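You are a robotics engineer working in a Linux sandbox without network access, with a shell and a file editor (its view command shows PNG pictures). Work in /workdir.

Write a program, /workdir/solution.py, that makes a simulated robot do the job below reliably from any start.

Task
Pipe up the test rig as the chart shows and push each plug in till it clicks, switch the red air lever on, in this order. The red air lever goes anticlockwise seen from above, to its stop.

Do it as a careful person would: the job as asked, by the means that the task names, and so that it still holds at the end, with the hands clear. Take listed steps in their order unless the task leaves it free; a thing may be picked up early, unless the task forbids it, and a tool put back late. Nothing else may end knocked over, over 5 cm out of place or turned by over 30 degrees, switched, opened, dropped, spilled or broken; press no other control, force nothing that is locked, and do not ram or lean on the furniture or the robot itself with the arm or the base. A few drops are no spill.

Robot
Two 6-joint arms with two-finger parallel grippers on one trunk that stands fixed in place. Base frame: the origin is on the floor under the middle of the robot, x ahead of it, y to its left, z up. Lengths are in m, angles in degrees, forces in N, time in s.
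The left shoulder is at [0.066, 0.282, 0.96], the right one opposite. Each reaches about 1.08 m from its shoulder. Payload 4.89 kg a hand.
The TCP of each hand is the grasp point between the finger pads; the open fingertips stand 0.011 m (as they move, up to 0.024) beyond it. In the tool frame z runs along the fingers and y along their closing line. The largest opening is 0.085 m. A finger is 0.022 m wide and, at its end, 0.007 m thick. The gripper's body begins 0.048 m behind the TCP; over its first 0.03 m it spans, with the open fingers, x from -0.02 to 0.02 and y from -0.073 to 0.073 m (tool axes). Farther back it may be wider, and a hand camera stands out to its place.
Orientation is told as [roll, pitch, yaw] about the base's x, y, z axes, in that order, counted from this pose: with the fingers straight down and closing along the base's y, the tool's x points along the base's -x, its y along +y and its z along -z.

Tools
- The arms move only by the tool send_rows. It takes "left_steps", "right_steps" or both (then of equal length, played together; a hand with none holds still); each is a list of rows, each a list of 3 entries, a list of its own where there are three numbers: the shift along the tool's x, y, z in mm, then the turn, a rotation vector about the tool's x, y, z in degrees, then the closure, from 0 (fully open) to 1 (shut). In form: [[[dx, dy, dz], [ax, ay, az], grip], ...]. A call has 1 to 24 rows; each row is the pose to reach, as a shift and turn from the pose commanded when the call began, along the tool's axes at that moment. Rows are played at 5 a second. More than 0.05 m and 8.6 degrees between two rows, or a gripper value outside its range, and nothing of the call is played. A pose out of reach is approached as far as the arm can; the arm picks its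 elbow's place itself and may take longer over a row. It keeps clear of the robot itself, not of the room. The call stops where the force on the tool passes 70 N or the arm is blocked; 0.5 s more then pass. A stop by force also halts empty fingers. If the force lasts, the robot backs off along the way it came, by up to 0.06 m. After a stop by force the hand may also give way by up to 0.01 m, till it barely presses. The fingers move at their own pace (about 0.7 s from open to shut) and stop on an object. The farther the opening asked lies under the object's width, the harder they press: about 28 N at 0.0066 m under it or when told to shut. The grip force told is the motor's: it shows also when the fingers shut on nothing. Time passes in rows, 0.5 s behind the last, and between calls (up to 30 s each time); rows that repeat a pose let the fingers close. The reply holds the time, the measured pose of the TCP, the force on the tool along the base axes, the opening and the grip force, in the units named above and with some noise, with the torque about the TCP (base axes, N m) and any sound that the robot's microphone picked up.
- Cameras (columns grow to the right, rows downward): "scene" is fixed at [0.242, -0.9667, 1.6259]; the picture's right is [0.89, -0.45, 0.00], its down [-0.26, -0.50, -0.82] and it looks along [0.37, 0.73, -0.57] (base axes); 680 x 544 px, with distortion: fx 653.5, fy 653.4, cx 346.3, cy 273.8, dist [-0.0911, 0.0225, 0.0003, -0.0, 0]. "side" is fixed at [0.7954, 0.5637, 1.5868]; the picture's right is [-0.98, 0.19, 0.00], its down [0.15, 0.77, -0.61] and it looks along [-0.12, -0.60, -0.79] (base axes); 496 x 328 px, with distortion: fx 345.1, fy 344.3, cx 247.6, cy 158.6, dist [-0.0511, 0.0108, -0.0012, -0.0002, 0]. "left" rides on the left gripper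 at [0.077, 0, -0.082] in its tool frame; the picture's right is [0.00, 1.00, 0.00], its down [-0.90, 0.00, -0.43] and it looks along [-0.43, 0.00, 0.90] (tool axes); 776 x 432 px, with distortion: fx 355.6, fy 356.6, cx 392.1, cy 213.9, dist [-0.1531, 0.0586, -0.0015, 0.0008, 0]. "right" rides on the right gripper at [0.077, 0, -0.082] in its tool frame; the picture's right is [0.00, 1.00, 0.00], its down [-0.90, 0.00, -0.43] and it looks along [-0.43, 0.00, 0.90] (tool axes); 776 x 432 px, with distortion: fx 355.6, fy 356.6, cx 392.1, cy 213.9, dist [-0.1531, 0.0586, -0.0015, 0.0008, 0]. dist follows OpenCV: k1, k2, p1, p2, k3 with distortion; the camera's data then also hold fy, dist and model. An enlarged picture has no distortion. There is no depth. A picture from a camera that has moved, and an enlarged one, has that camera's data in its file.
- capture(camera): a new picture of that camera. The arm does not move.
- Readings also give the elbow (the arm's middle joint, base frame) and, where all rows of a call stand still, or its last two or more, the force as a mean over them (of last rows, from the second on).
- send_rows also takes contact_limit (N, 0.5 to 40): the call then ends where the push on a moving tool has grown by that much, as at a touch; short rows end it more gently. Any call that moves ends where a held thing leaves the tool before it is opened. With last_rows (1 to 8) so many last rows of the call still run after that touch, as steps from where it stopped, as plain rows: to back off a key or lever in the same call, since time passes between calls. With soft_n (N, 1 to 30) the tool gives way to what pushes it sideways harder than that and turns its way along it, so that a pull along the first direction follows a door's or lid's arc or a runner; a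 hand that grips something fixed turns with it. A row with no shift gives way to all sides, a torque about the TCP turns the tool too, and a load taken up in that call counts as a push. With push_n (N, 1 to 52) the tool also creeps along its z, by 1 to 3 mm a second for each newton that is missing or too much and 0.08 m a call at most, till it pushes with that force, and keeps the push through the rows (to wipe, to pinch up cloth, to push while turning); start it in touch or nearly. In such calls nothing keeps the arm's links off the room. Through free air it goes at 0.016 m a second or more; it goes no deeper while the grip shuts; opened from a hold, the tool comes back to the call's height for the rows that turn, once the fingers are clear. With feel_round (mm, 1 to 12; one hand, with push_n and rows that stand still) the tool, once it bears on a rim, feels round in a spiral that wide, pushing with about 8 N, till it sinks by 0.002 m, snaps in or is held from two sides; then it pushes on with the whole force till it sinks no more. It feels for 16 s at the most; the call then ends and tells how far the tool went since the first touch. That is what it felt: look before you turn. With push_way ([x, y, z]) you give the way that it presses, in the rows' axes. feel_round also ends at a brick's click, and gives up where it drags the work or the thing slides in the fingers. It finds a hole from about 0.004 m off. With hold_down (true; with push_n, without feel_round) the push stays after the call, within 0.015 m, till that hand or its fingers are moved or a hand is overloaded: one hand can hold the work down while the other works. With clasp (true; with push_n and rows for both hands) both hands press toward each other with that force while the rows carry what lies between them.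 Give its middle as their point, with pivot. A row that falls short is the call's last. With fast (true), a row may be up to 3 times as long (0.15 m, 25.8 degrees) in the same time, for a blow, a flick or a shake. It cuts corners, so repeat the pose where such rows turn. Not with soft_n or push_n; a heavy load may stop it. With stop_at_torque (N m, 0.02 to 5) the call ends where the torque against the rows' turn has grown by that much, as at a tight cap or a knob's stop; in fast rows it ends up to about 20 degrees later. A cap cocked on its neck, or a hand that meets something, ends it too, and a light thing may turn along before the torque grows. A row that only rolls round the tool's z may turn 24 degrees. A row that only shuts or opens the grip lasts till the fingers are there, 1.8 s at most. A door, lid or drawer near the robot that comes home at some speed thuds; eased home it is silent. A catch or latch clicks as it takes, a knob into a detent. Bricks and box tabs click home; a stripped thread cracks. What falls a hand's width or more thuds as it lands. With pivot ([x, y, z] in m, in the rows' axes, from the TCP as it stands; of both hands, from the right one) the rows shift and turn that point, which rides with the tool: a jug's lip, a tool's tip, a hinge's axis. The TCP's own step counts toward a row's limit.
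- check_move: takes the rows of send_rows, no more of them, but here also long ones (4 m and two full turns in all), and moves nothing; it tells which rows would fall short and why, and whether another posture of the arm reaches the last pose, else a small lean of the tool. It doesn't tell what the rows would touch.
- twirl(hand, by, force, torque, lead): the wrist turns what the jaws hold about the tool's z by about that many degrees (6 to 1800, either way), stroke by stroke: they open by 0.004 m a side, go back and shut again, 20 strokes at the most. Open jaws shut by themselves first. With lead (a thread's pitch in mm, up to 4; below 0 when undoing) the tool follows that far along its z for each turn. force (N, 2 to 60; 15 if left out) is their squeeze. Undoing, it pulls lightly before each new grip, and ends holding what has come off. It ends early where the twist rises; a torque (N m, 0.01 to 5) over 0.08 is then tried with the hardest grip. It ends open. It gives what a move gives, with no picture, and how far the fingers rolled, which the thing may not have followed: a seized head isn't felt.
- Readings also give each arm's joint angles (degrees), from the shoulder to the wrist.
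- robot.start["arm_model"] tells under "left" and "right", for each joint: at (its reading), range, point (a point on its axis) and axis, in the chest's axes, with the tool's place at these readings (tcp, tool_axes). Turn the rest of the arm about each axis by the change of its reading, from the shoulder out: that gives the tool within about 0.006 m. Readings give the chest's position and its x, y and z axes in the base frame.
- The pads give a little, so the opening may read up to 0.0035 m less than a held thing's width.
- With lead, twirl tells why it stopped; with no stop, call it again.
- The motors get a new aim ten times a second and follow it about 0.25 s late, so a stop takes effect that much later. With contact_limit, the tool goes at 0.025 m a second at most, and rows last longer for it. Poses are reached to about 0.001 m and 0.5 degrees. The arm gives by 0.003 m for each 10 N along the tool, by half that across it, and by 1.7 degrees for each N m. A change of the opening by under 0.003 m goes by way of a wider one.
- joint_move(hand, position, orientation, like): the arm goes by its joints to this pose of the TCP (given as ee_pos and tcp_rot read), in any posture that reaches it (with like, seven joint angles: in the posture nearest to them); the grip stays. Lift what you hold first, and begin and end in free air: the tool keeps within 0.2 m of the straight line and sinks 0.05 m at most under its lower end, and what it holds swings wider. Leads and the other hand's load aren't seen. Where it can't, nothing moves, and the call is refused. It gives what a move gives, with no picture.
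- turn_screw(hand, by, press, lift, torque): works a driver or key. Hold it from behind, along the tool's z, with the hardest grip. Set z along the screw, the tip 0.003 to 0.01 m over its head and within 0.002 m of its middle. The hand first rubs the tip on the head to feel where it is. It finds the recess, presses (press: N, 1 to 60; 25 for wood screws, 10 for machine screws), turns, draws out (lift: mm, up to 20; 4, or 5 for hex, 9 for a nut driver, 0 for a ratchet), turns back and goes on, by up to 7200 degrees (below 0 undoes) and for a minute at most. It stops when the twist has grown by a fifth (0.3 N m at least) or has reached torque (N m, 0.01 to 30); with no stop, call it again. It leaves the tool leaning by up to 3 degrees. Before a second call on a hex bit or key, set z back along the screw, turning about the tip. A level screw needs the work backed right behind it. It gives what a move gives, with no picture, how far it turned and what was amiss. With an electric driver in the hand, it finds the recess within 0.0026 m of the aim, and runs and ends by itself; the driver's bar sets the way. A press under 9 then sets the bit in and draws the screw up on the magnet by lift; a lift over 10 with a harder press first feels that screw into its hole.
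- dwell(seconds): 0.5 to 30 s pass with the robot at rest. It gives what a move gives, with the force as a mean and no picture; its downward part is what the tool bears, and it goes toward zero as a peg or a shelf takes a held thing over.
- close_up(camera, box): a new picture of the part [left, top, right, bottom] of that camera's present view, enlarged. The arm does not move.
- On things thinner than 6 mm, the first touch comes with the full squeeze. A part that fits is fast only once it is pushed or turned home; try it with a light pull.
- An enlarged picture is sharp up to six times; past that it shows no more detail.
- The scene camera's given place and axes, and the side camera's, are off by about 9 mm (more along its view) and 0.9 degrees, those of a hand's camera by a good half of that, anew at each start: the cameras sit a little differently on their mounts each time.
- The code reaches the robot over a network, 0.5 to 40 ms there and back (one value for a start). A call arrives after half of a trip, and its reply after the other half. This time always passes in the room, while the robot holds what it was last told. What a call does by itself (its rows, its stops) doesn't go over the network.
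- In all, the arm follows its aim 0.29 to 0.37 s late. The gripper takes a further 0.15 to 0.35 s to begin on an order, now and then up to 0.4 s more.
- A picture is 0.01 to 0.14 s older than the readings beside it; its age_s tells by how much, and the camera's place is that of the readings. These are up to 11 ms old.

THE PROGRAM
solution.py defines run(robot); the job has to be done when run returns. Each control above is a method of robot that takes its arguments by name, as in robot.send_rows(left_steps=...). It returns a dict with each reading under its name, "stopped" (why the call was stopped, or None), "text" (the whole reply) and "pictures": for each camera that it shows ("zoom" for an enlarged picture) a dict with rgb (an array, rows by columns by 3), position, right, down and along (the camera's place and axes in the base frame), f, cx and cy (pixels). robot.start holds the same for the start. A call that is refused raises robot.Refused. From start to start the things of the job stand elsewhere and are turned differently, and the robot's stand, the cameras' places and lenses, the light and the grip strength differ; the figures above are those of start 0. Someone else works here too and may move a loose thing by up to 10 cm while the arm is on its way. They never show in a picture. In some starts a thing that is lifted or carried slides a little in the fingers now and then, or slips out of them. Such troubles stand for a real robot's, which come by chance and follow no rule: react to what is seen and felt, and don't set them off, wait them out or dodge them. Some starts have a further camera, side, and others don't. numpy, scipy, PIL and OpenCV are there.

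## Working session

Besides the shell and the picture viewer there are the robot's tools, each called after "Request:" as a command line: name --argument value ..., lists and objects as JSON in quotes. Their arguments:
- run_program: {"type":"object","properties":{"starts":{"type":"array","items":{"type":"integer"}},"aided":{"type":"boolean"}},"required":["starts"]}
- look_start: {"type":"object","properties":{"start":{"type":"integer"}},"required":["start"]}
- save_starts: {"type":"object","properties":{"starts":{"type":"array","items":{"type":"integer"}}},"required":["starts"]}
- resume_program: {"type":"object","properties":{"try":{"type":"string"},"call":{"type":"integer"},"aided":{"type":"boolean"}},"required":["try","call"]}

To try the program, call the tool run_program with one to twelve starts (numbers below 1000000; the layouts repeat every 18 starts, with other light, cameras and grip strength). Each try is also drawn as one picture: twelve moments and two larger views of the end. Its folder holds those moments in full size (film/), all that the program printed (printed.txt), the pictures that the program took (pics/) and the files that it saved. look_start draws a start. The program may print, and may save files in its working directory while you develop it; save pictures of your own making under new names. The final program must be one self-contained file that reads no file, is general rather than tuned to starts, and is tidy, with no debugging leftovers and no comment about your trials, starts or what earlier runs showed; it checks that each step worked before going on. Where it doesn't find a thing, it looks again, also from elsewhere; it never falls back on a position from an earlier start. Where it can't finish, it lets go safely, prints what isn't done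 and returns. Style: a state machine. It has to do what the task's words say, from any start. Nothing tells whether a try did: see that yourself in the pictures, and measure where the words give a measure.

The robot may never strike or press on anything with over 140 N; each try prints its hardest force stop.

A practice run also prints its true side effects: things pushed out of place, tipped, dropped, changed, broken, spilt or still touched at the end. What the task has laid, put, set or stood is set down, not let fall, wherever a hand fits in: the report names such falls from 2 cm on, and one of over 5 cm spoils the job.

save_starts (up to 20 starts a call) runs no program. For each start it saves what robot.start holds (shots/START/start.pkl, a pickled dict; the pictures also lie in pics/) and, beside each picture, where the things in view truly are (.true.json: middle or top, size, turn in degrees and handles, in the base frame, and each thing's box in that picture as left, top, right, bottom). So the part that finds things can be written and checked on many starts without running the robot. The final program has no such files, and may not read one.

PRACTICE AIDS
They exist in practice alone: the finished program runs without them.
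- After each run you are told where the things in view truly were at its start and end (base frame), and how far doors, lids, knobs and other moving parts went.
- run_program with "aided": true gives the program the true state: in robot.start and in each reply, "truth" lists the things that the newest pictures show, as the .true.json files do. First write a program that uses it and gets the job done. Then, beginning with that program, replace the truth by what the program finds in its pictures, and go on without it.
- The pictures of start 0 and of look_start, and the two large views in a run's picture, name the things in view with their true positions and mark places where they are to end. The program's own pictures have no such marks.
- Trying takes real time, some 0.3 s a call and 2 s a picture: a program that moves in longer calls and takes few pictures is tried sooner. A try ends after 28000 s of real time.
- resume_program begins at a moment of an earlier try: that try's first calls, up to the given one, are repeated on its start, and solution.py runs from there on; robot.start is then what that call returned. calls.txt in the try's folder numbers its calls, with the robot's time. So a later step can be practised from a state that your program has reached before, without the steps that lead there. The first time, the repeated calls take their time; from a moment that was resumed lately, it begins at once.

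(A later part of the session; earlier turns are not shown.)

```bash
cd /workdir && cat src/40_plugs.py src/45_room.py src/50_chart.py src/55_lever.py
```

```text
# ---------------------------------------------------------------- the plugs

class Plug(namedtuple("Plug", "colour middle axis")):
    """A plug: the middle of its barrel, and the axis that points to its tip."""

    @property
    def heading(self):
        return heading_of(self.axis)

    @property
    def rise(self):
        return float(np.degrees(np.arcsin(self.axis[2])))

    def point(self, along):
        return self.middle + np.multiply.outer(along, self.axis)

    def sections(self):
        """Colour, rear and front end, and rear and front radius of each part, from the hose to the tip."""
        return ((self.colour, BOOT_END - 0.008, BOOT_END, HOSE_RADIUS, HOSE_RADIUS),
                ("black", BOOT_END, -BARREL_HALF, 0.75 * BOOT_RADIUS, BOOT_RADIUS),
                (self.colour, -BARREL_HALF, BARREL_HALF, BARREL_RADIUS, BARREL_RADIUS),
                ("yellow", BARREL_HALF, TIP_END, TIP_RADIUS, TIP_RADIUS))

    def silhouettes(self, origin, rays, blur):
        """How much each ray from the origin sees of each section, from 0 to 1."""
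        cosine = rays @ self.axis
        sine = np.sqrt(np.maximum(1 - cosine ** 2, 1e-6))
        offset = origin - self.middle
        beside = rays @ np.cross(self.axis, offset) / sine
        along = (offset @ self.axis - cosine * (rays @ offset)) / sine
        shares = []
        for _, rear, front, *radii in self.sections():
            radius = np.interp(along / sine, (rear, front), radii)
            cap = np.abs(cosine) * np.sqrt(np.maximum(radius ** 2 - beside ** 2, 0) + 1e-7)
            beyond = np.abs(along - sine * (rear + front) / 2) - sine * (front - rear) / 2 - cap
            shares.append(special.expit(-np.maximum(np.abs(beside) - radius, beyond) / blur))
        free = np.ones(len(rays))
        for share in shares if offset @ self.axis < 0 else shares[::-1]:
            share *= free
            free -= share
        return shares


class Hold(namedtuple("Hold", "middle rise")):
    """How a plug sits in the fingers: its middle from the TCP and its tilt, at the usual lean and heading 0."""

    @classmethod
    def of(cls, plug, tool):
        level = tool.axes @ leaning(LEAN, 0).T
        return cls((plug.middle - tool.place) @ level * [1, 0, 1], np.degrees(np.arcsin(plug.axis @ level[:, 2])))

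    def plug(self, colour, tool):
        level = tool.axes @ leaning(LEAN, 0).T
        return Plug(colour, tool.place + level @ self.middle, level @ direction(0, self.rise))


class Patch:
    """The part of a picture round a plug, as rays with their colours."""

    def __init__(self, view, plug, margin):
        self.origin = view.place
        sight = unit(plug.middle - view.place)
        across = unit(np.cross(sight, plug.axis))
        along = np.cross(across, sight)
        half_length = TIP_END * (along @ plug.axis) + BARREL_RADIUS * abs(sight @ plug.axis)
        self.pixel = max(distance(plug.middle, view.place) / view.lens[0, 0], margin / 12)
        grid = plane_grid(plug.middle, across, along, BARREL_RADIUS + margin, half_length + margin, self.pixel)
        masks = {colour: view.sample(mask, grid).ravel() for colour, mask in view.masks.items()}
        shown = {plug.colour, "black", "yellow"}
        others = np.max([masks[colour] for colour in COLOURS if colour not in shown], axis=0)
        self.weights = view.sample(view.clear, grid).ravel() * (1 - others / 2)  # other things may cover it
        self.masks = {colour: masks[colour] for colour in shown}
        self.trust_in_black = 1 - view.sample(view.dark, grid).ravel()
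        if plug.colour != "black":
            self.trust_in_black /= 2  # shadows look black too
        self.rays = unit(grid - view.place).reshape(-1, 3)

    def errors(self, plug):
        errors = {colour: mask.copy() for colour, mask in self.masks.items()}
        for section, share in zip(plug.sections(), plug.silhouettes(self.origin, self.rays, self.pixel / 2)):
            errors[section[0]] -= share
        errors["black"] *= self.trust_in_black
        return np.concatenate([error * self.weights for error in errors.values()]) * self.pixel * 1000

    def tally(self, plug):
        """For the boot, barrel, tip and surroundings: the area in sight, and that with the part's colour."""
        hose, *parts = plug.silhouettes(self.origin, self.rays, self.pixel / 4)
        parts.append(1 - hose - sum(parts))
        colours = ("black", plug.colour, "yellow", plug.colour)
        return self.pixel ** 2 * np.array([(part @ self.weights, part @ (self.weights * self.masks[colour]))
                                           for part, colour in zip(parts, colours)]).T


def likeness(plug, views):
    """How much the pictures look like this plug, from 0 to 1. A very plain barrel makes up for hidden ends."""
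    in_sight, coloured = sum(Patch(view, plug, 0.004).tally(plug) for view in views)
    boot, barrel, tip, round_it = coloured / (in_sight + np.array([5e-6, 3e-5, 5e-6, 1e-5]))
    ends = {"black": tip, "yellow": boot}.get(plug.colour, max(boot, tip))
    return max((barrel - round_it) * (0.4 + 0.6 * ramp(ends, 0.1, 0.5)), barrel - round_it - 0.3)


def shows_barrel(plug, views):
    """Whether the pictures have the plug's colour over most of its barrel."""
    in_sight, coloured = sum(Patch(view, plug, 0.004).tally(plug) for view in views)
    return coloured[1] > 0.5 * in_sight[1]


def fitted(guess, views, slack=(0.01, 0.01, 0.005, 10, 20)):
    """The plug near the guess whose outline fits the pictures best.

    The slack tells how far off the guess may be: ahead, sideways, upward, in rise and in heading.
    """
    left = unit(np.cross(UP, guess.axis))
    frame = np.array([guess.axis, left, np.cross(guess.axis, left)]).T

    def moved(change):
        change = (change - 1) * slack
        turn = Rotation.from_rotvec(frame[:, 1:] @ change[3:], degrees=True)
        return Plug(guess.colour, guess.middle + frame @ change[:3], turn.apply(guess.axis))

    def errors(change):
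        plug = moved(change)
        return np.concatenate([patch.errors(plug) for patch in patches] + [2 * (change - 1)])

    change = np.ones(5)
    for margin in (0.012, 0.005):
        patches = [Patch(view, moved(change), margin) for view in views]
        change = optimize.least_squares(errors, change, ftol=1e-3, max_nfev=20).x
    return moved(change)


def agreement(views, colour, points):
    """How surely the points have the colour, in the mean over the pictures that show them."""
    seen = sum(view.sample(view.clear, points) for view in views)
    return sum(view.sample(view.masks[colour], points) for view in views) / (seen + 0.1)


def thick_spots(colour, views, grid):
    """The places at or over a level grid where something of the colour is thicker than a hose."""
    step = distance(grid[0, 0], grid[0, 1])
    disc = cv2.getStructuringElement(cv2.MORPH_ELLIPSE, (2 * round(0.0045 / step) + 1,) * 2).astype(np.float32)
    lifts = np.array([0.0, 0.009, 0.018, 0.028])
    scores = np.array([cv2.filter2D(agreement(views, colour, grid + lift * UP), -1, disc / disc.sum())
                       - 2 * lift for lift in lifts])
    scores = ndimage.gaussian_filter(scores, (0, 0.003 / step, 0.003 / step))
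    apart = round(0.016 / step)
    peaks = (scores > 0.45) & (scores == ndimage.maximum_filter(scores, (7, apart, apart)))
    layers, rows, columns = np.nonzero(peaks)
    return (grid[rows, columns] + lifts[layers, None] * UP)[np.argsort(-scores[peaks])]


def rough_plug(colour, views, spot):
    """The level plug round a thick spot whose parts best have their colours."""
    axes = np.array([direction(heading) for heading in range(0, 360, 10)])
    middles = spot + np.linspace(-0.009, 0.009, 7)[:, None, None] * axes

    def have(part_colour, *alongs):
        points = middles[..., None, :] + np.array(alongs)[:, None] * axes[:, None]
        return agreement(views, part_colour, points.reshape(-1, len(alongs), 3)).mean(1)

    scores = (2 * have(colour, -0.011, -0.005, 0.005, 0.011) + have("black", -0.019) + have("yellow", 0.02, 0.023)
              + (have(colour, -0.029) - have(colour, 0.031, 0.034)) / 2)
    shift, turn = np.unravel_index(scores.argmax(), middles.shape[:2])
    return Plug(colour, middles[shift, turn], axes[turn])


def find_plugs(colour, views, grid, has_room, least_likeness):
    """The plugs of a colour on or over a level grid, where there is room for one; low and sure ones first."""
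    found = []
    for spot in list(filter(has_room, thick_spots(colour, views, grid)))[:8]:
        plug = rough_plug(colour, views, spot)
        if likeness(plug, views) > 0.15:
            plug = fitted(plug, views)
            found.append((likeness(plug, views), plug))
    plugs = []
    for score, plug in sorted(found, key=lambda pair: 8 * pair[1].middle[2] - pair[0]):
        is_new = all(distance(plug.middle, other.middle) > 0.011 for other in plugs)
        if score > least_likeness and is_new and has_room(plug.middle):
            plugs.append(plug)
    return plugs


def plug_at_seat(seat, views):
    """The plug that sits in a port, home or not, or None if the port is empty."""
    views = sorted(views, key=lambda view: distance(view.place, seat.middle))[:2]
    plug = fitted(seat, views, slack=(0.005, 0.0005, 0.0005, 1, 1))
    gap = (seat.middle - plug.middle) @ seat.axis
    if not shows_barrel(plug, views) or distance(plug.middle, seat.point(-gap)) > 0.005:
        return None
    return Plug(seat.colour, seat.point(-max(gap, 0.0)), seat.axis)


# ---------------------------------------------------------------- the room round a plug

def trace_hose(plug, views, rig, length):
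    """Points along the hose from the plug backward, for that length or as far as the pictures show it."""
    step, floor = 0.005, rig.bench + HOSE_RADIUS
    points, heading, unseen = [plug.point(BOOT_END)], plug.heading + 180, 0
    choices = np.array(list(itertools.product(np.arange(-40, 41, 5), np.arange(-36, 37, 12))))
    while len(points) * step < length and unseen < 4:
        ways = np.array([direction(heading + turn, rise) for turn, rise in choices])
        ahead = points[-1] + step * np.array([1, 2, 3])[:, None] * ways[:, None]
        ahead[..., 2] = np.maximum(ahead[..., 2], floor)
        seen = agreement(views, plug.colour, ahead)
        best = np.argmax(seen @ [0.4, 0.35, 0.25] - np.abs(choices) @ [0.003, 0.001] - 10 * ahead[:, 0, 2])
        unseen = 0 if seen[best, 0] > 0.5 else unseen + 1
        heading += choices[best, 0]
        points.append(ahead[best, 0])
    return np.array(points[:len(points) - unseen])


def obstacles_round(plug, hose, views, rig):
    """For each colour, the points near a plug, other than itself and its traced hose, that no picture shows empty."""
    step = 0.002
    level = plane_grid(plug.point(-0.03), rig.along, rig.inward, 0.11, 0.11, step).reshape(-1, 3)
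    level = level[rig.local(level)[0] < -0.004] * [1, 1, 0]
    points = np.vstack([level + (rig.bench + height) * UP for height in np.arange(step, 0.065, step)])
    for view in views:
        filled = cv2.dilate(np.max([*view.masks.values(), 1 - view.clear], axis=0), np.ones((3, 3)))
        points = points[view.sample(filled, points, outside=1.0) > 0.4]
    own = [(point, BARREL_RADIUS + 0.001) for point in plug.point(np.linspace(-0.012, 0.012, 13))]
    own += [(point, BOOT_RADIUS) for point in (*plug.point(np.linspace(BOOT_END, TIP_END - 0.002, 24)), *hose)]
    votes = np.zeros((len(COLOURS), len(points)))
    for view in views:
        sights = unit(points - view.place)
        on_own = np.any([np.linalg.norm(np.cross(sights, point - view.place), axis=1) < radius
                         for point, radius in own], axis=0)
        for row, colour in zip(votes, COLOURS):
            may_be_own = on_own & (colour in (plug.colour, "black", "yellow"))
            row += (view.sample(view.masks[colour], points) > 0.7) & ~may_be_own
    return {colour: points[(votes.max(0) >= 2) & (votes.argmax(0) == row)] for row, colour in enumerate(COLOURS)}


def crowding(pose, opening, obstacles, margin=0.001):
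    """How many of the points lie between the fingers, or in their way to the pose."""
    x, y, z = ((obstacles - pose.place) @ pose.axes).T
    half_width = opening / 2 + FINGER_THICKNESS + 0.2 * (FINGER_END - z)
    return np.count_nonzero((np.abs(x) < FINGER_HALF_WIDTH + margin) & (np.abs(y) < half_width) & (z < FINGER_END))


# ---------------------------------------------------------------- the chart

Word = namedtuple("Word", "ink aspect")


def bar_ends(mask):
    """The left and right ends of the thin, nearly level bars in a mask, the longest first."""
    strokes = [cv2.line(np.zeros((25, 61), np.uint8), (0, 12 - drop), (60, 12 + drop), 1, 2)
               for drop in range(-9, 10, 3)]
    solid = np.max([cv2.morphologyEx(np.uint8(mask > 0.5), cv2.MORPH_OPEN, stroke) for stroke in strokes], axis=0)
    labels, count = ndimage.label(solid)
    columns, found = np.arange(mask.shape[1]), []
    for label in range(1, count + 1):
        y, x = np.nonzero(labels == label)
        rows = np.polyval(np.polyfit(x, y, 1), columns)
        runs, _ = ndimage.label(ndimage.map_coordinates(mask, [rows, columns], order=1) > 0.5)
        ends = np.flatnonzero(runs == runs[round(x.mean())])[[0, -1]]
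        if np.std(y - rows[x]) < np.ptp(x) / 40:
            found.append(np.c_[ends, rows[ends]])
    return sorted(found, key=lambda ends: ends[0, 0] - ends[1, 0])


def chart_rows(view, rig):
    """Finds the chart by its five coloured bars.

    Returns their colours from the top down, and a function that gives the points of a field of the
    chart, counted in bar lengths from the bars' left ends and in rows from the first bar.
    """
    step = 0.0006
    grid = plane_grid(rig.point(0.18, 0, 0.13), -rig.along, -direction(rig.heading, 70), 0.4, 0.16, step)
    bars = {colour: bar_ends(view.sample(view.masks[colour], grid)) for colour in COLOURS}
    if not all(bars.values()):
        raise Setback("the chart's bars are not all in sight")
    usual = np.median([bars[colour][0][:, 0] for colour in HUES], axis=0)
    bars = {colour: min(found, key=lambda ends: np.abs(ends[:, 0] - usual).sum()) for colour, found in bars.items()}
    colours = sorted(COLOURS, key=lambda colour: bars[colour][:, 1].mean())
    corners = np.array([(end, row) for row in range(len(colours)) for end in (0, 1)], np.float32)
    warp, fits = cv2.findHomography(corners, np.vstack([bars[colour] for colour in colours]), cv2.RANSAC, 3.0)
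    if warp is None or fits.sum() < len(corners) - 2:
        raise Setback("the chart's bars do not line up")

    def field(left, right, top, bottom):
        box = np.array([[left, top], [right, top], [left, bottom], [right, bottom]])
        a, b, c, d = cv2.perspectiveTransform(box[None], warp)[0]
        x = np.linspace(0, 1, round(2 * distance(a, b)))[None, :, None]
        y = np.linspace(0, 1, round(2 * distance(a, c)))[:, None, None]
        pixels = (a + x * (b - a)) * (1 - y) + (c + x * (d - c)) * y
        return grid[0, 0] + pixels @ np.array([grid[0, 1] - grid[0, 0], grid[1, 0] - grid[0, 0]])

    return colours, field


def last_word(view, points, light):
    """The last word that is written, in light or in dark letters, on an upright field of points."""
    grey = view.sample(view.rgb.mean(2), points) * (1 if light else -1)
    ground, letter = np.percentile(grey, [25, 96])
    ink = ramp(grey, ground, letter + 1e-3)
    labels, _ = ndimage.label(ink > 0.55)
    rim = np.concatenate([labels[0], labels[-1], labels[:, 0], labels[:, -1]])
    letters = [label for label, (rows, _) in enumerate(ndimage.find_objects(labels), 1)
               if label not in rim and rows.stop - rows.start > len(ink) / 6]
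    if not letters:
        return None
    y, x = np.nonzero(np.isin(labels, letters))
    slope = min(np.linspace(-0.08, 0.08, 33), key=lambda slope: np.ptp(y - slope * x)) * (len(letters) > 1)
    columns = np.unique(x)
    spaces = np.flatnonzero(np.diff(columns) > 0.5 * np.ptp(y - slope * x))
    columns = np.arange(columns[spaces[-1] + 1] if len(spaces) else columns[0], columns[-1] + 1)
    level = (y - slope * x)[x >= columns[0]]
    rows = np.arange(level.min(), level.max() + 0.5)[:, None] + slope * columns
    word = ndimage.map_coordinates(ink, np.broadcast_arrays(rows, columns), order=1)
    small = ndimage.gaussian_filter(cv2.resize(word, (72, 20), interpolation=cv2.INTER_AREA), 1.3)
    return Word(unit((small - small.mean()).ravel()), word.shape[1] / word.shape[0])


def word_likeness(first, second):
    if first is None or second is None:
        return 0.0
    return first.ink @ second.ink - 0.5 * abs(np.log(first.aspect / second.aspect))


def links_of_chart(chart_view, label_views, rig):
    """For each colour, the numbers of the two ports whose labels its row of the chart names."""
    colours, field = chart_rows(chart_view, rig)
    names = []
    for row in range(len(colours)):
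        names.append(last_word(chart_view, field(-0.25, 0.0, row - 0.68, row + 0.32), light=True))
        names.append(last_word(chart_view, field(1.02, 2.04, row - 0.56, row + 0.26), light=False))
    likenesses = np.zeros((len(names), len(rig.ports)))
    for number, port in enumerate(rig.ports):
        half_width = min(0.025, np.sort(distance(rig.ports, port))[1] / 2)
        points = plane_grid(port + 0.021 * UP, -rig.along, -UP, half_width, 0.01, 0.0002)
        for view, light in itertools.product(label_views, (True, False)):
            label = last_word(view, points, light)
            likenesses[:, number] = np.maximum(likenesses[:, number], [word_likeness(name, label) for name in names])
    rows, ports = optimize.linear_sum_assignment(likenesses, maximize=True)
    if np.sort(likenesses[rows, ports])[1] < 0.75:
        raise Setback("the chart's names do not match the ports' labels")
    return {colour: sorted(pair) for colour, pair in zip(colours, ports.reshape(-1, 2).tolist())}


# ---------------------------------------------------------------- the air lever

Lever = namedtuple("Lever", "pivot heading")


def find_lever(views, rig, known=None):
    """The red handle that the pictures agree on, or None.

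    It lies at a known lever's height and turns about its pivot; else the pivot is the end with brass under it.
    """
    level = plane_grid(rig.origin, rig.along, rig.inward, rig.half_length + 0.25, 0.12, 0.0015)
    heights = np.arange(0.024, 0.096, 0.002) if known is None else [known.pivot[2] - rig.bench]
    slices = []
    for height in heights:
        grid = level + height * UP
        seen = sum(view.sample(view.clear, grid) for view in views)
        red = (seen > 1.9) & (sum(view.sample(view.masks["red"], grid) for view in views) > 0.72 * seen)
        labels, count = ndimage.label(ndimage.binary_opening(red, np.ones((6, 6))))
        slices.append(max([[], *(grid[labels == label] for label in range(1, count + 1))], key=len))
    sizes = np.array([len(points) for points in slices])
    large = np.flatnonzero(sizes > max(100, 0.7 * sizes.max()))
    if not len(large):
        return None
    best = slices[large[len(large) // 2]]
    axis = np.linalg.svd(best - best.mean(0), full_matrices=False)[2][0]
    ends = best.mean(0) + np.outer(np.percentile((best - best.mean(0)) @ axis, [1, 99]), axis)
    hubs = ends + np.outer([HANDLE_OVERHANG, -HANDLE_OVERHANG], axis)
    if known is None:
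        signs = agreement(views, "yellow", hubs[:, None] - np.outer([0.015, 0.02, 0.025, 0.03], UP)).mean(1)
    else:
        signs = ramp(distance(hubs, known.pivot), 0.025, 0.0)
    pivot, far_end = hubs[signs.argmax()], ends[1 - signs.argmax()]
    if signs.max() < 0.3 or distance(pivot, far_end) < 0.6 * HANDLE_LENGTH:
        return None
    return Lever(pivot, heading_of(far_end - pivot))
```

```bash
cd /workdir && cat src/58_plan.py src/60_hands.py
```

```text
# ---------------------------------------------------------------- planning

Pinch = namedtuple("Pinch", "pose opening drawback")  # a way to take hold of a plug or a hose to shift it


class Bench:
    """What stands on the bench: the rig, its lever and the plugs that sit in its ports."""

    def __init__(self, rig, lever):
        self.rig, self.lever = rig, lever
        self.seated = {}  # the colour of the plug in each filled port
        sides = np.arange(-rig.half_length - BLOCK_MARGIN, rig.half_length + BLOCK_MARGIN + 0.004, 0.005)
        self.blocks = np.array([rig.point(*place) for place in
                                itertools.product((0.0, 0.02, 0.04, 0.07), sides, np.linspace(0, RIG_HEIGHT, 20))])
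        rim = np.array([direction(heading) for heading in range(0, 360, 20)])
        foot = np.array([*lever.pivot[:2], rig.bench])
        body = [foot + 0.014 * rim + height * UP for height in np.linspace(0, lever.pivot[2] - rig.bench, 8)]
        handle = [lever.pivot + along * direction(lever.heading) + 0.014 * rim
                  for along in np.linspace(0, HANDLE_LENGTH - HANDLE_OVERHANG, 8)]
        self.lever_parts = [foot + LEVER_FOOT_RADIUS * rim + 0.003 * UP, np.vstack(body), np.vstack(handle)]
        self.fixtures = np.vstack([self.blocks, *self.lever_parts])

    def seat(self, port, colour):
        """A plug as it sits in a port."""
        return Plug(colour, self.rig.ports[port] - BARREL_HALF * self.rig.inward, self.rig.inward)

    def lying_at(self, place):
        """The place over or under this one at the height of a lying plug's axis."""
        return np.array([*place[:2], self.rig.bench + BARREL_RADIUS])

    def grid(self, middle, half_width, half_depth, step):
        return plane_grid(self.lying_at(middle), self.rig.along, self.rig.inward, half_width, half_depth, step)

    def has_room(self, place):
        """Whether the middle of a loose plug can be there."""
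        depth, side, height = self.rig.local(place)
        in_block = depth > -0.004 and np.abs(self.rig.local(self.rig.ports)[1] - side).min() < BLOCK_MARGIN
        in_lever = distance(place[:2], self.lever.pivot[:2]) < LEVER_FOOT_RADIUS
        in_port = any(distance(place, self.seat(*pair).middle) < 0.018 for pair in self.seated.items())
        return -0.003 < height < 0.05 and not (in_block or in_lever or in_port)

    def hand_fits(self, pose, opening):
        """Whether a hand can come down to this pose without meeting anything rigid."""
        plugs = [self.seat(*pair).point(np.linspace(BOOT_END, BARREL_HALF, 6)) + side * self.rig.along
                 for pair in self.seated.items() for side in (-BARREL_RADIUS, 0, BARREL_RADIUS)]
        x, y, z = ((np.vstack([self.fixtures, *plugs]) - pose.place) @ pose.axes).T
        half_x = np.interp(z, [-0.085, -0.07, -0.02, -0.012], [0.042, 0.024, 0.024, 0.015])
        fingers = opening / 2 + np.array([0.026, 0.016, 0.011])
        half_y = np.interp(z, [-0.06, -0.016, 0.016, FINGER_END], [0.075, *fingers])
        in_gripper = (np.abs(x) < half_x) & (np.abs(y) < half_y) & (z < FINGER_END)
        in_camera = (np.abs(x - 0.06) < 0.05) & (np.abs(y) < 0.035) & (z < -0.05)
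        return not np.any(in_gripper | in_camera)

    def over_bench(self, pose, gap):
        """The pose, raised if need be till the fingertips have that gap to the bench."""
        lowest = pose.place[2] + FINGER_END * pose.axes[2, 2] - FINGER_HALF_WIDTH * abs(pose.axes[2, 0])
        return shifted(pose, max(0.0, self.rig.bench + gap - lowest) * UP)

    def grasp_pose(self, plug, ahead=AHEAD):
        """The pose in which a hand holds the plug ready for its port."""
        rise = np.clip(plug.rise, -12, 12) * (abs(plug.rise) > 3)
        middle = plug.point(-ahead) + BELOW * direction(plug.heading, rise + 90)
        return self.over_bench(Pose(middle, leaning(LEAN + rise, plug.heading)), 0.001)

    def pinch_pose(self, place, heading, lean=0.0):
        """The pose in which a hand holds something that runs along the heading."""
        axes = leaning(lean, self.rig.heading + (heading - self.rig.heading + 90) % 180 - 90)
        return self.over_bench(Pose(place - (FINGER_END - 0.005) * axes[:, 2], axes), 0.0)

    def can_grasp(self, plug, pose, most_turn=105):
        """Whether a hand can take the plug, draw it back a little and turn it to face the rig."""
        return (abs(wrapped(plug.heading - self.rig.heading)) < most_turn
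                and all(self.hand_fits(shifted(pose, -back * plug.axis), PLUG_OPENING) for back in (0.0, 0.02)))

    def plan_grasp(self, plug, obstacles, shifts):
        """The pose to take the plug in, or None if it lies badly. The more shifts it has had, the less is asked."""
        poses = [self.grasp_pose(plug, AHEAD + shift) for shift in (0.0, -0.002, 0.003)]
        counts = [crowding(pose, PLUG_OPENING, obstacles) if self.can_grasp(plug, pose, 155 if shifts else 105)
                  else np.inf for pose in poses]
        best = np.argmin(np.add(counts, [0, 3, 5]))
        return poses[best] if counts[best] <= 20 + 30 * shifts and abs(plug.rise) < 20 else None

    def hose_in_the_way(self, plug, things):
        """The colour of the thing that most keeps the fingers off a plug which lies well otherwise, or None."""
        pose = self.grasp_pose(plug)
        counts = {colour: crowding(pose, PLUG_OPENING, points) for colour, points in things.items()}
        colour = max(counts, key=counts.get)
        return colour if colour != plug.colour and counts[colour] > 40 and self.can_grasp(plug, pose) else None

    def plug_pinches(self, plug):
        return [Pinch(self.pinch_pose(plug.point(along), plug.heading, lean), PLUG_OPENING, 6 + 700 * along + lean / 8)
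                for along, lean in itertools.product((0.0, 0.01, 0.018), (0, 25))]

    def hose_pinches(self, hose):
        """The nearer to the first point of the hose, the better."""
        return [Pinch(self.pinch_pose(hose[i], heading_of(hose[i - 2] - hose[i + 2])), HOSE_OPENING, 8 + 1.5 * i)
                for i in range(3, len(hose) - 2)]

    def best_pinch(self, pinches, obstacles, failed_pinches):
        def cost(pinch):
            pose, opening, drawback = pinch
            like_failed = sum(int(failed.opening == opening) + (distance(failed.pose.place, pose.place) < 0.018)
                              for failed in failed_pinches)
            return (crowding(pose, opening + 0.004, obstacles) + crowding(pose, opening, obstacles, margin=0.01) / 4
                    + drawback + 45 * like_failed)

        pinches = [pinch for pinch in pinches if self.hand_fits(pinch.pose, pinch.opening)]
        if not pinches:
            raise Setback("no hand fits in by the plug or its hose")
        return min(pinches, key=cost)

    def plan_shift(self, plug, pinch, obstacles, port, sideways):
        """The poses through which a hand takes the plug to a free place. By its hose it is only drawn backward."""
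        by_hose = pinch.opening == HOSE_OPENING
        lifted = shifted(pinch.pose, (0.005 if by_hose else 0.014) * UP)
        backward = unit((lifted.place - plug.point(0.01) if by_hose else -plug.axis) * [1, 1, 0])
        backs = np.arange(0.0 if by_hose else -0.06, 0.11, 0.015)
        off_heading = wrapped(self.rig.heading - plug.heading)
        turns = {0.0, float(np.clip(off_heading, -45, 45)), float(np.clip(off_heading, -90, 90))}
        plans = []
        for turn, back, aside in itertools.product(turns, backs, np.linspace(-0.06, 0.06, 9)):
            drawn = shifted(lifted, back * backward)
            end = Pose(drawn.place + aside * np.cross(UP, backward), spin(turn) @ lifted.axes)
            middle = end.place + spin(turn) @ (plug.middle - lifted.place)
            laid = Plug(plug.colour, self.lying_at(middle), direction(plug.heading + turn))
            grasp = self.grasp_pose(laid)
            depth = self.rig.local(middle)[0]
            cost = (crowding(grasp, PLUG_OPENING + 0.016, obstacles) / 4 + 100 * (abs(back) + 2 * abs(aside))
                    + 30 * ((back if by_hose else np.hypot(back, aside)) < 0.03)
                    + 30 * (sideways and abs(aside) < 0.04)
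                    + 300 * max(0.0, depth + 0.07) + 1000 * max(0.0, -0.24 - depth)
                    + abs(turn) / 15 + max(0.0, abs(off_heading - turn) - 60) / 2
                    + 20 * distance(middle, self.rig.ports[port]) + 40 * (not self.can_grasp(laid, grasp)))
            if not by_hose:
                halfways = [Pose((drawn.place + pose.place) / 2, drawn.axes) for pose in (lifted, end)]
                cost += sum(crowding(pose, pinch.opening, obstacles) for pose in (*halfways, drawn, end)) / 12
            plans.append((cost, drawn, end))
        for _, *poses in sorted(plans, key=lambda plan: plan[0]):
            if all(self.hand_fits(pose, PLUG_OPENING) for pose in poses):
                return [lifted, *poses]
        raise Setback("there is no room to shift the plug")

    def plan_haul(self, seat, pinch, port):
        """The poses through which a hand swings a hose round its seated plug, toward the rig and the other port."""
        boot, lifted = seat.point(BOOT_END), shifted(pinch.pose, 0.025 * UP)
        side = np.sign((self.rig.ports[port] - boot) @ self.rig.along)
        way = self.rig.heading + 180 - 60 * side
        place = boot + 0.65 * distance(boot[:2], lifted.place[:2]) * direction(way)
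        turn = np.clip(wrapped(way - heading_of(lifted.place - boot)), -60, 60)
        for share in (1.0, 0.5, 0.0):
            end = Pose(np.array([*place[:2], lifted.place[2]]), spin(share * turn) @ lifted.axes)
            if self.hand_fits(end, pinch.opening):
                return [lifted, end]
        raise Setback("there is no room to draw it in")

    def hindrance(self, ports, other_ports, other_plugs):
        """How much a hose between two ports would be in the way of another hose's plugs."""
        (right, left), others = self.rig.local(self.rig.ports[ports])[1], self.rig.local(self.rig.ports[other_ports])[1]
        half_span = (left - right) / 2
        bulge = np.sqrt(max(2 * (HOSE_LENGTH / np.pi) ** 2 - half_span ** 2, 0.03 ** 2))
        angles = np.linspace(0, np.pi, 60)
        arc = np.c_[-0.03 - bulge * np.sin(angles), right + half_span * (1 + np.cos(angles))]
        cost = np.sum((right < others) & (others < left)) * ramp(bulge, 0.12, 0.07)
        for plug in other_plugs:
            depth, side, _ = self.rig.local(plug.middle)
            enclosed = np.hypot(min(depth + 0.03, 0) / bulge, (side - right) / half_span - 1) < 1
            cost += max(np.exp(-(distance(arc, (depth, side)).min() / 0.025) ** 2), 0.6 * enclosed)
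        return cost


# ---------------------------------------------------------------- the hands

class Hands:
    """Moves the two hands, takes their pictures and keeps the newest readings."""

    MAX_ROWS, MAX_STEP, MAX_TURN = 24, 0.045, 7.4  # so that a call turns by less than 180 degrees

    def __init__(self, robot):
        self.robot = robot
        self.readings = robot.start
        self.closure = {hand: 0.0 for hand in HANDS}
        self.mounts = {hand: np.zeros(6) for hand in HANDS}
        self.whites = {hand: np.ones(3) for hand in HANDS}
        self.heard = set()  # the sounds of plugs since they were last heeded

    def pose(self, hand):
        return Pose(np.array(self.readings[hand + "_ee_pos"]), tool_axes(*self.readings[hand + "_tcp_rot"]))

    def opening(self, hand):
        return self.readings[hand + "_gripper_width"]

    def squeeze(self, hand):
        return self.readings[hand + "_gripper_force"]

    def force(self, hand):
        return np.array(self.readings.get(hand + "_mean force", self.readings[hand + "_contact_force"]))

    def view(self, hand):
        return self._view(hand, self.robot.capture(camera=hand)["pictures"][hand])

    def close_view(self, hand, points):
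        """An enlarged picture of the part of the hand camera's view that holds the points."""
        picture = self.robot.start["pictures"][hand]
        first = Pose(np.array(self.robot.start[hand + "_ee_pos"]),
                     tool_axes(*self.robot.start[hand + "_tcp_rot"]))
        now = self.pose(hand)
        as_at_first = (np.asarray(points) - now.place) @ now.axes @ first.axes.T + first.place
        pixels = self._view(hand, picture).pixels(as_at_first)
        size = np.array(picture["rgb"].shape[1::-1])
        half = size / 2 * np.clip((np.ptp(pixels, axis=0) / size).max(), 1 / 6, 1)
        middle = np.clip((pixels.min(0) + pixels.max(0)) / 2, half, size - half)
        box = np.round([*(middle - half), *(middle + half)]).astype(int).tolist()
        return self._view(hand, self.robot.close_up(camera=hand, box=box)["pictures"]["zoom"])

    def _view(self, hand, picture):
        return View(picture, hand, self.pose(hand), self.opening(hand), self.mounts[hand], self.whites[hand])

    def move(self, hand, *poses, **options):
        return self.move_together({hand: poses}, **options)

    def nudge(self, hand, shift, **options):
        return self.move(hand, shifted(self.pose(hand), shift), **options)

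    def plan_opening(self, hand, opening):
        """Lets the fingers go to this opening during the hand's next move."""
        self.closure[hand] = 1.0 - opening / OPENING

    def set_opening(self, hand, opening):
        self.plan_opening(hand, opening)
        self.move(hand, self.pose(hand), rest=0)

    def feel_round(self, hand, way, force):
        """Presses the way given while the tool feels round for a hole."""
        pose = self.pose(hand)
        self._send(**{hand + "_steps": [self._row(hand, pose, pose)] * 2}, push_n=force,
                   push_way=(way @ pose.axes).tolist(), feel_round=4)

    def reaches(self, hand, *poses):
        rows = [self._row(hand, self.pose(hand), pose) for pose in poses]
        try:
            return "fall short" not in self.robot.check_move(**{hand + "_steps": rows})["text"]
        except self.robot.Refused:
            return False

    def move_together(self, paths, step=MAX_STEP, rest=1, **limits):
        """Takes each hand through its poses. Returns whether it went without being stopped."""
        rows = {hand: self._split(self.pose(hand), poses, step) for hand, poses in paths.items()}
        count = max(map(len, rows.values())) + rest
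        rows = {hand: poses + poses[-1:] * (count - len(poses)) for hand, poses in rows.items()}
        bases = {hand: self.pose(hand) for hand in paths}
        for first in range(0, count, self.MAX_ROWS):
            parts = {hand: poses[first:first + self.MAX_ROWS] for hand, poses in rows.items()}
            steps = {hand + "_steps": [self._row(hand, bases[hand], pose) for pose in poses]
                     for hand, poses in parts.items()}
            if not self._send(**steps, **limits):
                return False
            bases = {hand: poses[-1] for hand, poses in parts.items()}
        return True

    def _send(self, **arguments):
        try:
            self.readings = self.robot.send_rows(**arguments)
        except self.robot.Refused as refusal:
            raise Setback(f"a move was refused: {refusal}") from refusal
        self.heard.update(sound for sound in ("snap", "pop") if sound in str(self.readings.get("heard")))
        return self.readings["stopped"] is None

    def _row(self, hand, base, pose):
        turn = Rotation.from_matrix(base.axes.T @ pose.axes).as_rotvec(degrees=True)
        return [(1000 * (pose.place - base.place) @ base.axes).tolist(), turn.tolist(), self.closure[hand]]

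    def _split(self, last, poses, step):
        rows = []
        for pose in poses:
            turn = Rotation.from_matrix(last.axes.T @ pose.axes).as_rotvec(degrees=True)
            count = int(max(distance(last.place, pose.place) / step, np.linalg.norm(turn) / self.MAX_TURN)) + 1
            for share in np.arange(1, count + 1) / count:
                rows.append(Pose(last.place + share * (pose.place - last.place),
                                 last.axes @ Rotation.from_rotvec(share * turn, degrees=True).as_matrix()))
            last = pose
        return rows
```

```bash
cd /workdir && sed -n 1,290p src/70_job.py
```

```text
# ---------------------------------------------------------------- the job

@dataclasses.dataclass
class Record:
    """What has been tried with the plug that is meant for one port."""

    shifts: int = 0
    carries: int = 0
    reseats: int = 0
    changes_of_hand: int = 0
    grasped_badly: bool = False
    has_waited: bool = False  # for a hose that was in its way
    failed_pinches: list = dataclasses.field(default_factory=list)
    unseen_at: list = dataclasses.field(default_factory=list)


class State(enum.Enum):
    SURVEY = "find the ports and the lever, and calibrate the hand cameras"
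    READ_CHART = "learn which hose joins which ports"
    CHOOSE = "find the loose plugs and choose the next"
    INSPECT = "look closely at that plug and at what lies round it"
    SHIFT = "draw a badly lying plug to a free place"
    HAUL = "draw in a hose whose loose plug is out of sight"
    GRASP = "take the plug"
    CARRY = "bring it before its port"
    INSERT = "push it in till it clicks"
    LET_GO = "set down whatever the hand still holds, and lift the hand"
    VERIFY = "see that the plugs sit in their ports"
    RESEAT = "push home a plug that stands out"
    SWITCH_ON = "turn the air lever to its stop"
    WITHDRAW = "take the hands away"
    DONE = "report"


class Job:
    """Each state is the method of its name. It returns the next state, or raises a Setback."""

    MAX_REPEATS = 5  # of a state that is simply tried again
    MAX_SETBACKS = 100  # in all
    MAX_TRIES = 30  # for one hose
    TRIED_AGAIN = (State.SURVEY, State.READ_CHART, State.LET_GO, State.VERIFY, State.SWITCH_ON)

    def __init__(self, robot):
        self.hands = Hands(robot)
        self.setbacks = Counter()
        self.rig = self.bench = None
        self.links = {}  # the two ports of each colour
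        self.tries = Counter()  # for each colour
        self.records = defaultdict(Record)  # for each port
        self.in_the_way = self.out_of_sight = None  # the colours of such hoses
        self.hand, self.plug, self.port, self.hold = HANDS[0], None, None, None
        self.grip, self.opening, self.path = None, PLUG_OPENING, None
        self.misses = 0  # close looks in a row that found nothing; the next ones are from elsewhere
        self.shut_heading, self.air_on = None, False

    def run(self):
        state = State.SURVEY
        while state is not State.DONE:
            try:
                state = self.step(state)
            except (Setback, *FAILED_FITS) as setback:
                print(f"Could not {state.value}: {setback}.")
                state = self.after_setback(state)
        self.report()

    def step(self, state):
        return getattr(self, state.name.lower())()

    def after_setback(self, state):
        self.setbacks[state] += 1
        if state is State.WITHDRAW:
            return State.DONE
        if state not in self.TRIED_AGAIN:
            return State.LET_GO
        return state if self.setbacks[state] < self.MAX_REPEATS else State.WITHDRAW

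    def report(self):
        if not self.links:
            print("Not done: the rig or its chart could not be made out, so nothing is piped up.")
        for colour in self.links:
            if self.free_ports(colour):
                print(f"Not done: the {colour} hose is missing in ports {self.free_ports(colour)}.")
        if self.air_on:
            print("Done: the rig is piped up and the air is on.")
        else:
            print("Not done: the air lever is not at its stop.")

    # ------------------------------------------------------------ moves and looks

    def route(self, hand, pose):
        """The way to a pose that keeps over everything on the bench."""
        floor = self.rig.bench + SAFE_HEIGHT
        now = self.hands.pose(hand)
        return [shifted(end, max(0.0, floor - end.place[2]) * UP) for end in (now, pose)] + [pose]

    def parked(self, hand):
        rig = self.rig
        return Pose(rig.point(-0.3, SIDES[hand] * (rig.half_length + 0.17), 0.3), leaning(5, rig.heading))

    def look_with_both(self, poses):
        """Opens both hands and takes them to the poses, given for the left and the right one."""
        for hand in HANDS:
            self.hands.plan_opening(hand, OPENING)
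        self.hands.move_together({hand: self.route(hand, pose) for hand, pose in zip(HANDS, poses)}, rest=2)

    def go_alone(self, hand, pose, opening):
        """Takes one hand to a pose, and the other out of its way."""
        self.hands.plan_opening(hand, opening)
        paths = {each: self.route(each, pose if each == hand else self.parked(each)) for each in HANDS}
        if not self.hands.move_together(paths, rest=2):
            self.hands.move(hand, pose, rest=2)

    def views_round(self, hand, place):
        """Three steep pictures of a place, from different sides. The wrist ends free to turn either way."""
        views, twist = [], (0, 20, -20)[self.misses % 3]
        for lean, heading in ((3, 55), (3, -55), (-13, 0)):
            pose = looking_at(place, 0.27, lean, self.rig.heading + SIDES[hand] * heading + twist)
            self.go_alone(hand, pose, OPENING)
            views.append(self.hands.view(hand))
        return views

    def look_at_lever(self):
        known = self.bench.lever
        views = self.views_round(self.hand, known.pivot + 0.01 * direction(known.heading + LEVER_TRAVEL / 2))
        lever = find_lever(views, self.rig, known)
        self.misses = 0 if lever else self.misses + 1
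        if lever is None:
            raise Setback("the lever is not in sight")
        return lever

    def come_down(self, pose, slack):
        """Brings the working hand gently down to a pose."""
        self.hands.move(self.hand, withdrawn(pose, 0.012), step=0.01, rest=0, contact_limit=5)
        if distance(self.hands.pose(self.hand).place, pose.place) < 0.016:
            self.hands.move(self.hand, pose, step=0.003, contact_limit=5)
        if distance(self.hands.pose(self.hand).place, pose.place) > slack:
            raise Setback("something stopped the hand on its way down")

    def hover(self, pose, opening):
        """Takes the working hand over a pose and makes sure that the plug still lies where it did.

        A plug that was found again where it had seemed gone is only hidden from here.
        """
        self.go_alone(self.hand, withdrawn(pose, 0.1), opening)
        self.hands.move(self.hand, withdrawn(pose, 0.07))
        view, unseen_at = self.hands.view(self.hand), self.records[self.port].unseen_at
        is_hidden = view.sample(view.clear, self.plug.middle) < 0.5 or count_near(self.plug.middle, unseen_at, 0.004)
        if not is_hidden and likeness(self.plug, [view]) < 0.2:
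            unseen_at.append(self.plug.middle)
            raise Setback("the plug is not to be seen where it lay")

    def take_pinch(self, pinch, path):
        """Makes a pinch and the path from it the working hand's next move, if the hand reaches them."""
        self.grip, self.opening, self.path = pinch.pose, pinch.opening, path
        if not self.hands.reaches(self.hand, self.grip, *path):
            self.records[self.port].changes_of_hand += 1
            self.records[self.port].failed_pinches.append(pinch)
            raise Setback("it is out of this hand's reach")

    def shut_fingers(self):
        """Shuts the working hand. It first feels for a hose beside a plug, which a hard squeeze would wedge in."""
        if self.opening == PLUG_OPENING:
            self.hands.set_opening(self.hand, 2 * BARREL_RADIUS + 0.0007)
            if self.hands.squeeze(self.hand) > 2.5:
                self.hands.set_opening(self.hand, self.opening)
                raise Setback("more than the plug lies between the fingers")
        self.hands.set_opening(self.hand, 0.0)

    def drag(self):
        """Brings the working hand down to its pinch, shuts it and takes it along its path."""
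        record = self.records[self.port]
        try:
            self.come_down(self.grip, 0.004)
            self.hands.nudge(self.hand, 0.0005 * UP, rest=0)
            self.shut_fingers()
            if not self.holds(2 * (BARREL_RADIUS if self.opening == PLUG_OPENING else HOSE_RADIUS) - 0.0005):
                raise Setback("the fingers missed it")
            record.shifts += 1
            if not self.hands.move(self.hand, *self.path, step=0.01, rest=0, contact_limit=5):
                raise Setback("it did not come all the way")
        except Setback:
            record.failed_pinches.append(Pinch(self.grip, self.opening, 0))
            raise

    def holds(self, width):
        return abs(self.hands.opening(self.hand) - width) < 0.002

    def check_hold(self):
        """Sees how the plug sits in the working hand. Its range from the camera is taken to be unchanged."""
        if not self.holds(2 * BARREL_RADIUS):
            raise Setback("the fingers do not hold just the plug")
        tool, before = self.hands.pose(self.hand), self.hold
        guesses = [Hold(before.middle, before.rise + tilt).plug(self.plug.colour, tool) for tilt in (0, 12, -12)]
        view = self.hands.close_view(self.hand, guesses[0].point([-0.04, 0.05])).with_dark(self.bench.blocks)
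        patch = Patch(view, guesses[0], 0.001)
        plug = min((fitted(guess, [view], slack=(0.002, 0.001, 0.002, 10, 3)) for guess in guesses),
                   key=lambda plug: np.sum(patch.errors(plug) ** 2))
        self.hold = Hold.of(plug, tool)
        has_slid = distance(self.hold.middle, before.middle) > 0.0025 or abs(self.hold.rise) > 10
        if has_slid or self.hold.middle[0] < AHEAD - 0.0045 or not shows_barrel(plug, [view]):
            raise Setback("the plug does not sit well in the fingers")

    def before_port(self, gap, lift=0.0):
        """The pose that sets the held plug in line with its port, with that gap between them."""
        tool = Pose(np.zeros(3), leaning(LEAN - self.hold.rise, self.rig.heading))
        tip = self.hold.plug(self.plug.colour, tool).point(TIP_END)
        return shifted(tool, self.rig.ports[self.port] - gap * self.rig.inward + lift * UP - tip)

    def gap_to_port(self):
        tip = self.hold.plug(self.plug.colour, self.hands.pose(self.hand)).point(TIP_END)
        return (self.rig.ports[self.port] - tip) @ self.rig.inward

    def approach_port(self):
        """Brings the held plug's tip into its port, or to the first touch."""
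        way_in = [[self.before_port(0.018, CARRY_LIFT), self.before_port(0.014)]]
        way_in += [[self.before_port(gap)] for gap in (0.007, 0.003, -0.007)]
        for poses in way_in:
            if not self.hands.move(self.hand, *poses, step=0.003 if len(poses) == 1 else 0.01, contact_limit=6):
                break
        if not self.holds(2 * BARREL_RADIUS):
            raise Setback("it slipped out")

    def push(self):
        return -self.hands.force(self.hand) @ self.rig.inward

    def push_home(self, travel):
        """Pushes the held plug on by so much and then harder till it clicks; then eases off."""
        for length in (travel + CLICK_FORCE * GIVE, 0.003, 0.003):
            if "snap" in self.hands.heard or self.push() > CLICK_FORCE + 5:
                break
            if not self.hands.nudge(self.hand, length * self.rig.inward, step=0.002, contact_limit=30):
                break
        if self.push() > 3:
            self.hands.nudge(self.hand, -self.push() * GIVE * self.rig.inward, step=0.003)

    def release(self):
        """Opens the working hand and lifts it, giving in to the pull of any hose that clings to the fingers."""
        hands, hand = self.hands, self.hand
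        if hands.closure[hand] == 1.0:
            hands.set_opening(hand, max(self.opening, hands.opening(hand) + 0.006))
        goal = withdrawn(hands.pose(hand), 0.09)
        for _ in range(5):
            if hands.move(hand, goal, step=0.02, rest=0, contact_limit=5):
                break
            slack = 0.02 * direction(heading_of(hands.force(hand)))
            if self.bench.hand_fits(shifted(hands.pose(hand), slack), hands.opening(hand)):
                hands.nudge(hand, slack, step=0.01, rest=0)
                goal = shifted(goal, slack)

    def loose_plugs(self, colour, views, grid):
        """The more tries a hose has taken, the less like a plug a thing may look."""
        least_likeness = np.interp(self.tries[colour], (4, 12), (0.45, 0.25))
        return find_plugs(colour, views, grid, self.bench.has_room, least_likeness)

    def free_ports(self, colour):
        return [port for port in self.links[colour] if port not in self.bench.seated]

    def hand_between(self, place):
        """The hand that best reaches both the place and the port that is to be filled."""
        side = self.rig.local(place)[1] + self.rig.local(self.rig.ports[self.port])[1]
        return HANDS[(side < 0.14) ^ (self.records[self.port].changes_of_hand % 2)]

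    def hoses_to_do(self):
        return [colour for colour in self.links if self.free_ports(colour) and self.tries[colour] < self.MAX_TRIES]

    # ------------------------------------------------------------ the states

    def survey(self):
        hands, attempt = self.hands, self.setbacks[State.SURVEY]
        offset = np.array([(0, 0, 0), (0, 0.08, 0.02), (0, -0.08, 0.02), (-0.08, 0, 0.05), (0.05, 0, 0.05)][attempt])
        views = {hand: [] for hand in HANDS}

        def look(poses):
            hands.move_together({hand: [pose] for hand, pose in zip(HANDS, poses)}, rest=3)
            for hand in HANDS:
                views[hand].append(hands.view(hand))

        for ahead, height in ((0.66, 1.02), (0.68, 0.92)):
            look(Pose(offset + [ahead, SIDES[hand] * 0.18, height], leaning(25, 0)) for hand in HANDS)
        rows = {hand: longest_row(rings_in_pair(*views[hand]), 0.006) for hand in HANDS}
        if min(map(len, rows.values())) < 3:
            raise Setback("too few ports are in sight")
        rough = Rig(longest_row(np.vstack(list(rows.values())), 0.02))
        for range_, lean, heading in ((0.22, 40, 0), (0.22, 30, 35), (0.26, 5, 0), (0.22, 30, -35), (0.2, 45, -10)):
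            look(looking_at(rough.point(0, SIDES[hand] * 0.17, PORT_HEIGHT), range_, lean, rough.heading + heading)
                 for hand in HANDS)
        self.rig, hands.mounts = calibrate(views, rows)
        lever = find_lever(views["left"], self.rig) or find_lever(views["right"], self.rig)
        if lever is None:
            raise Setback("the lever is not in sight")
```

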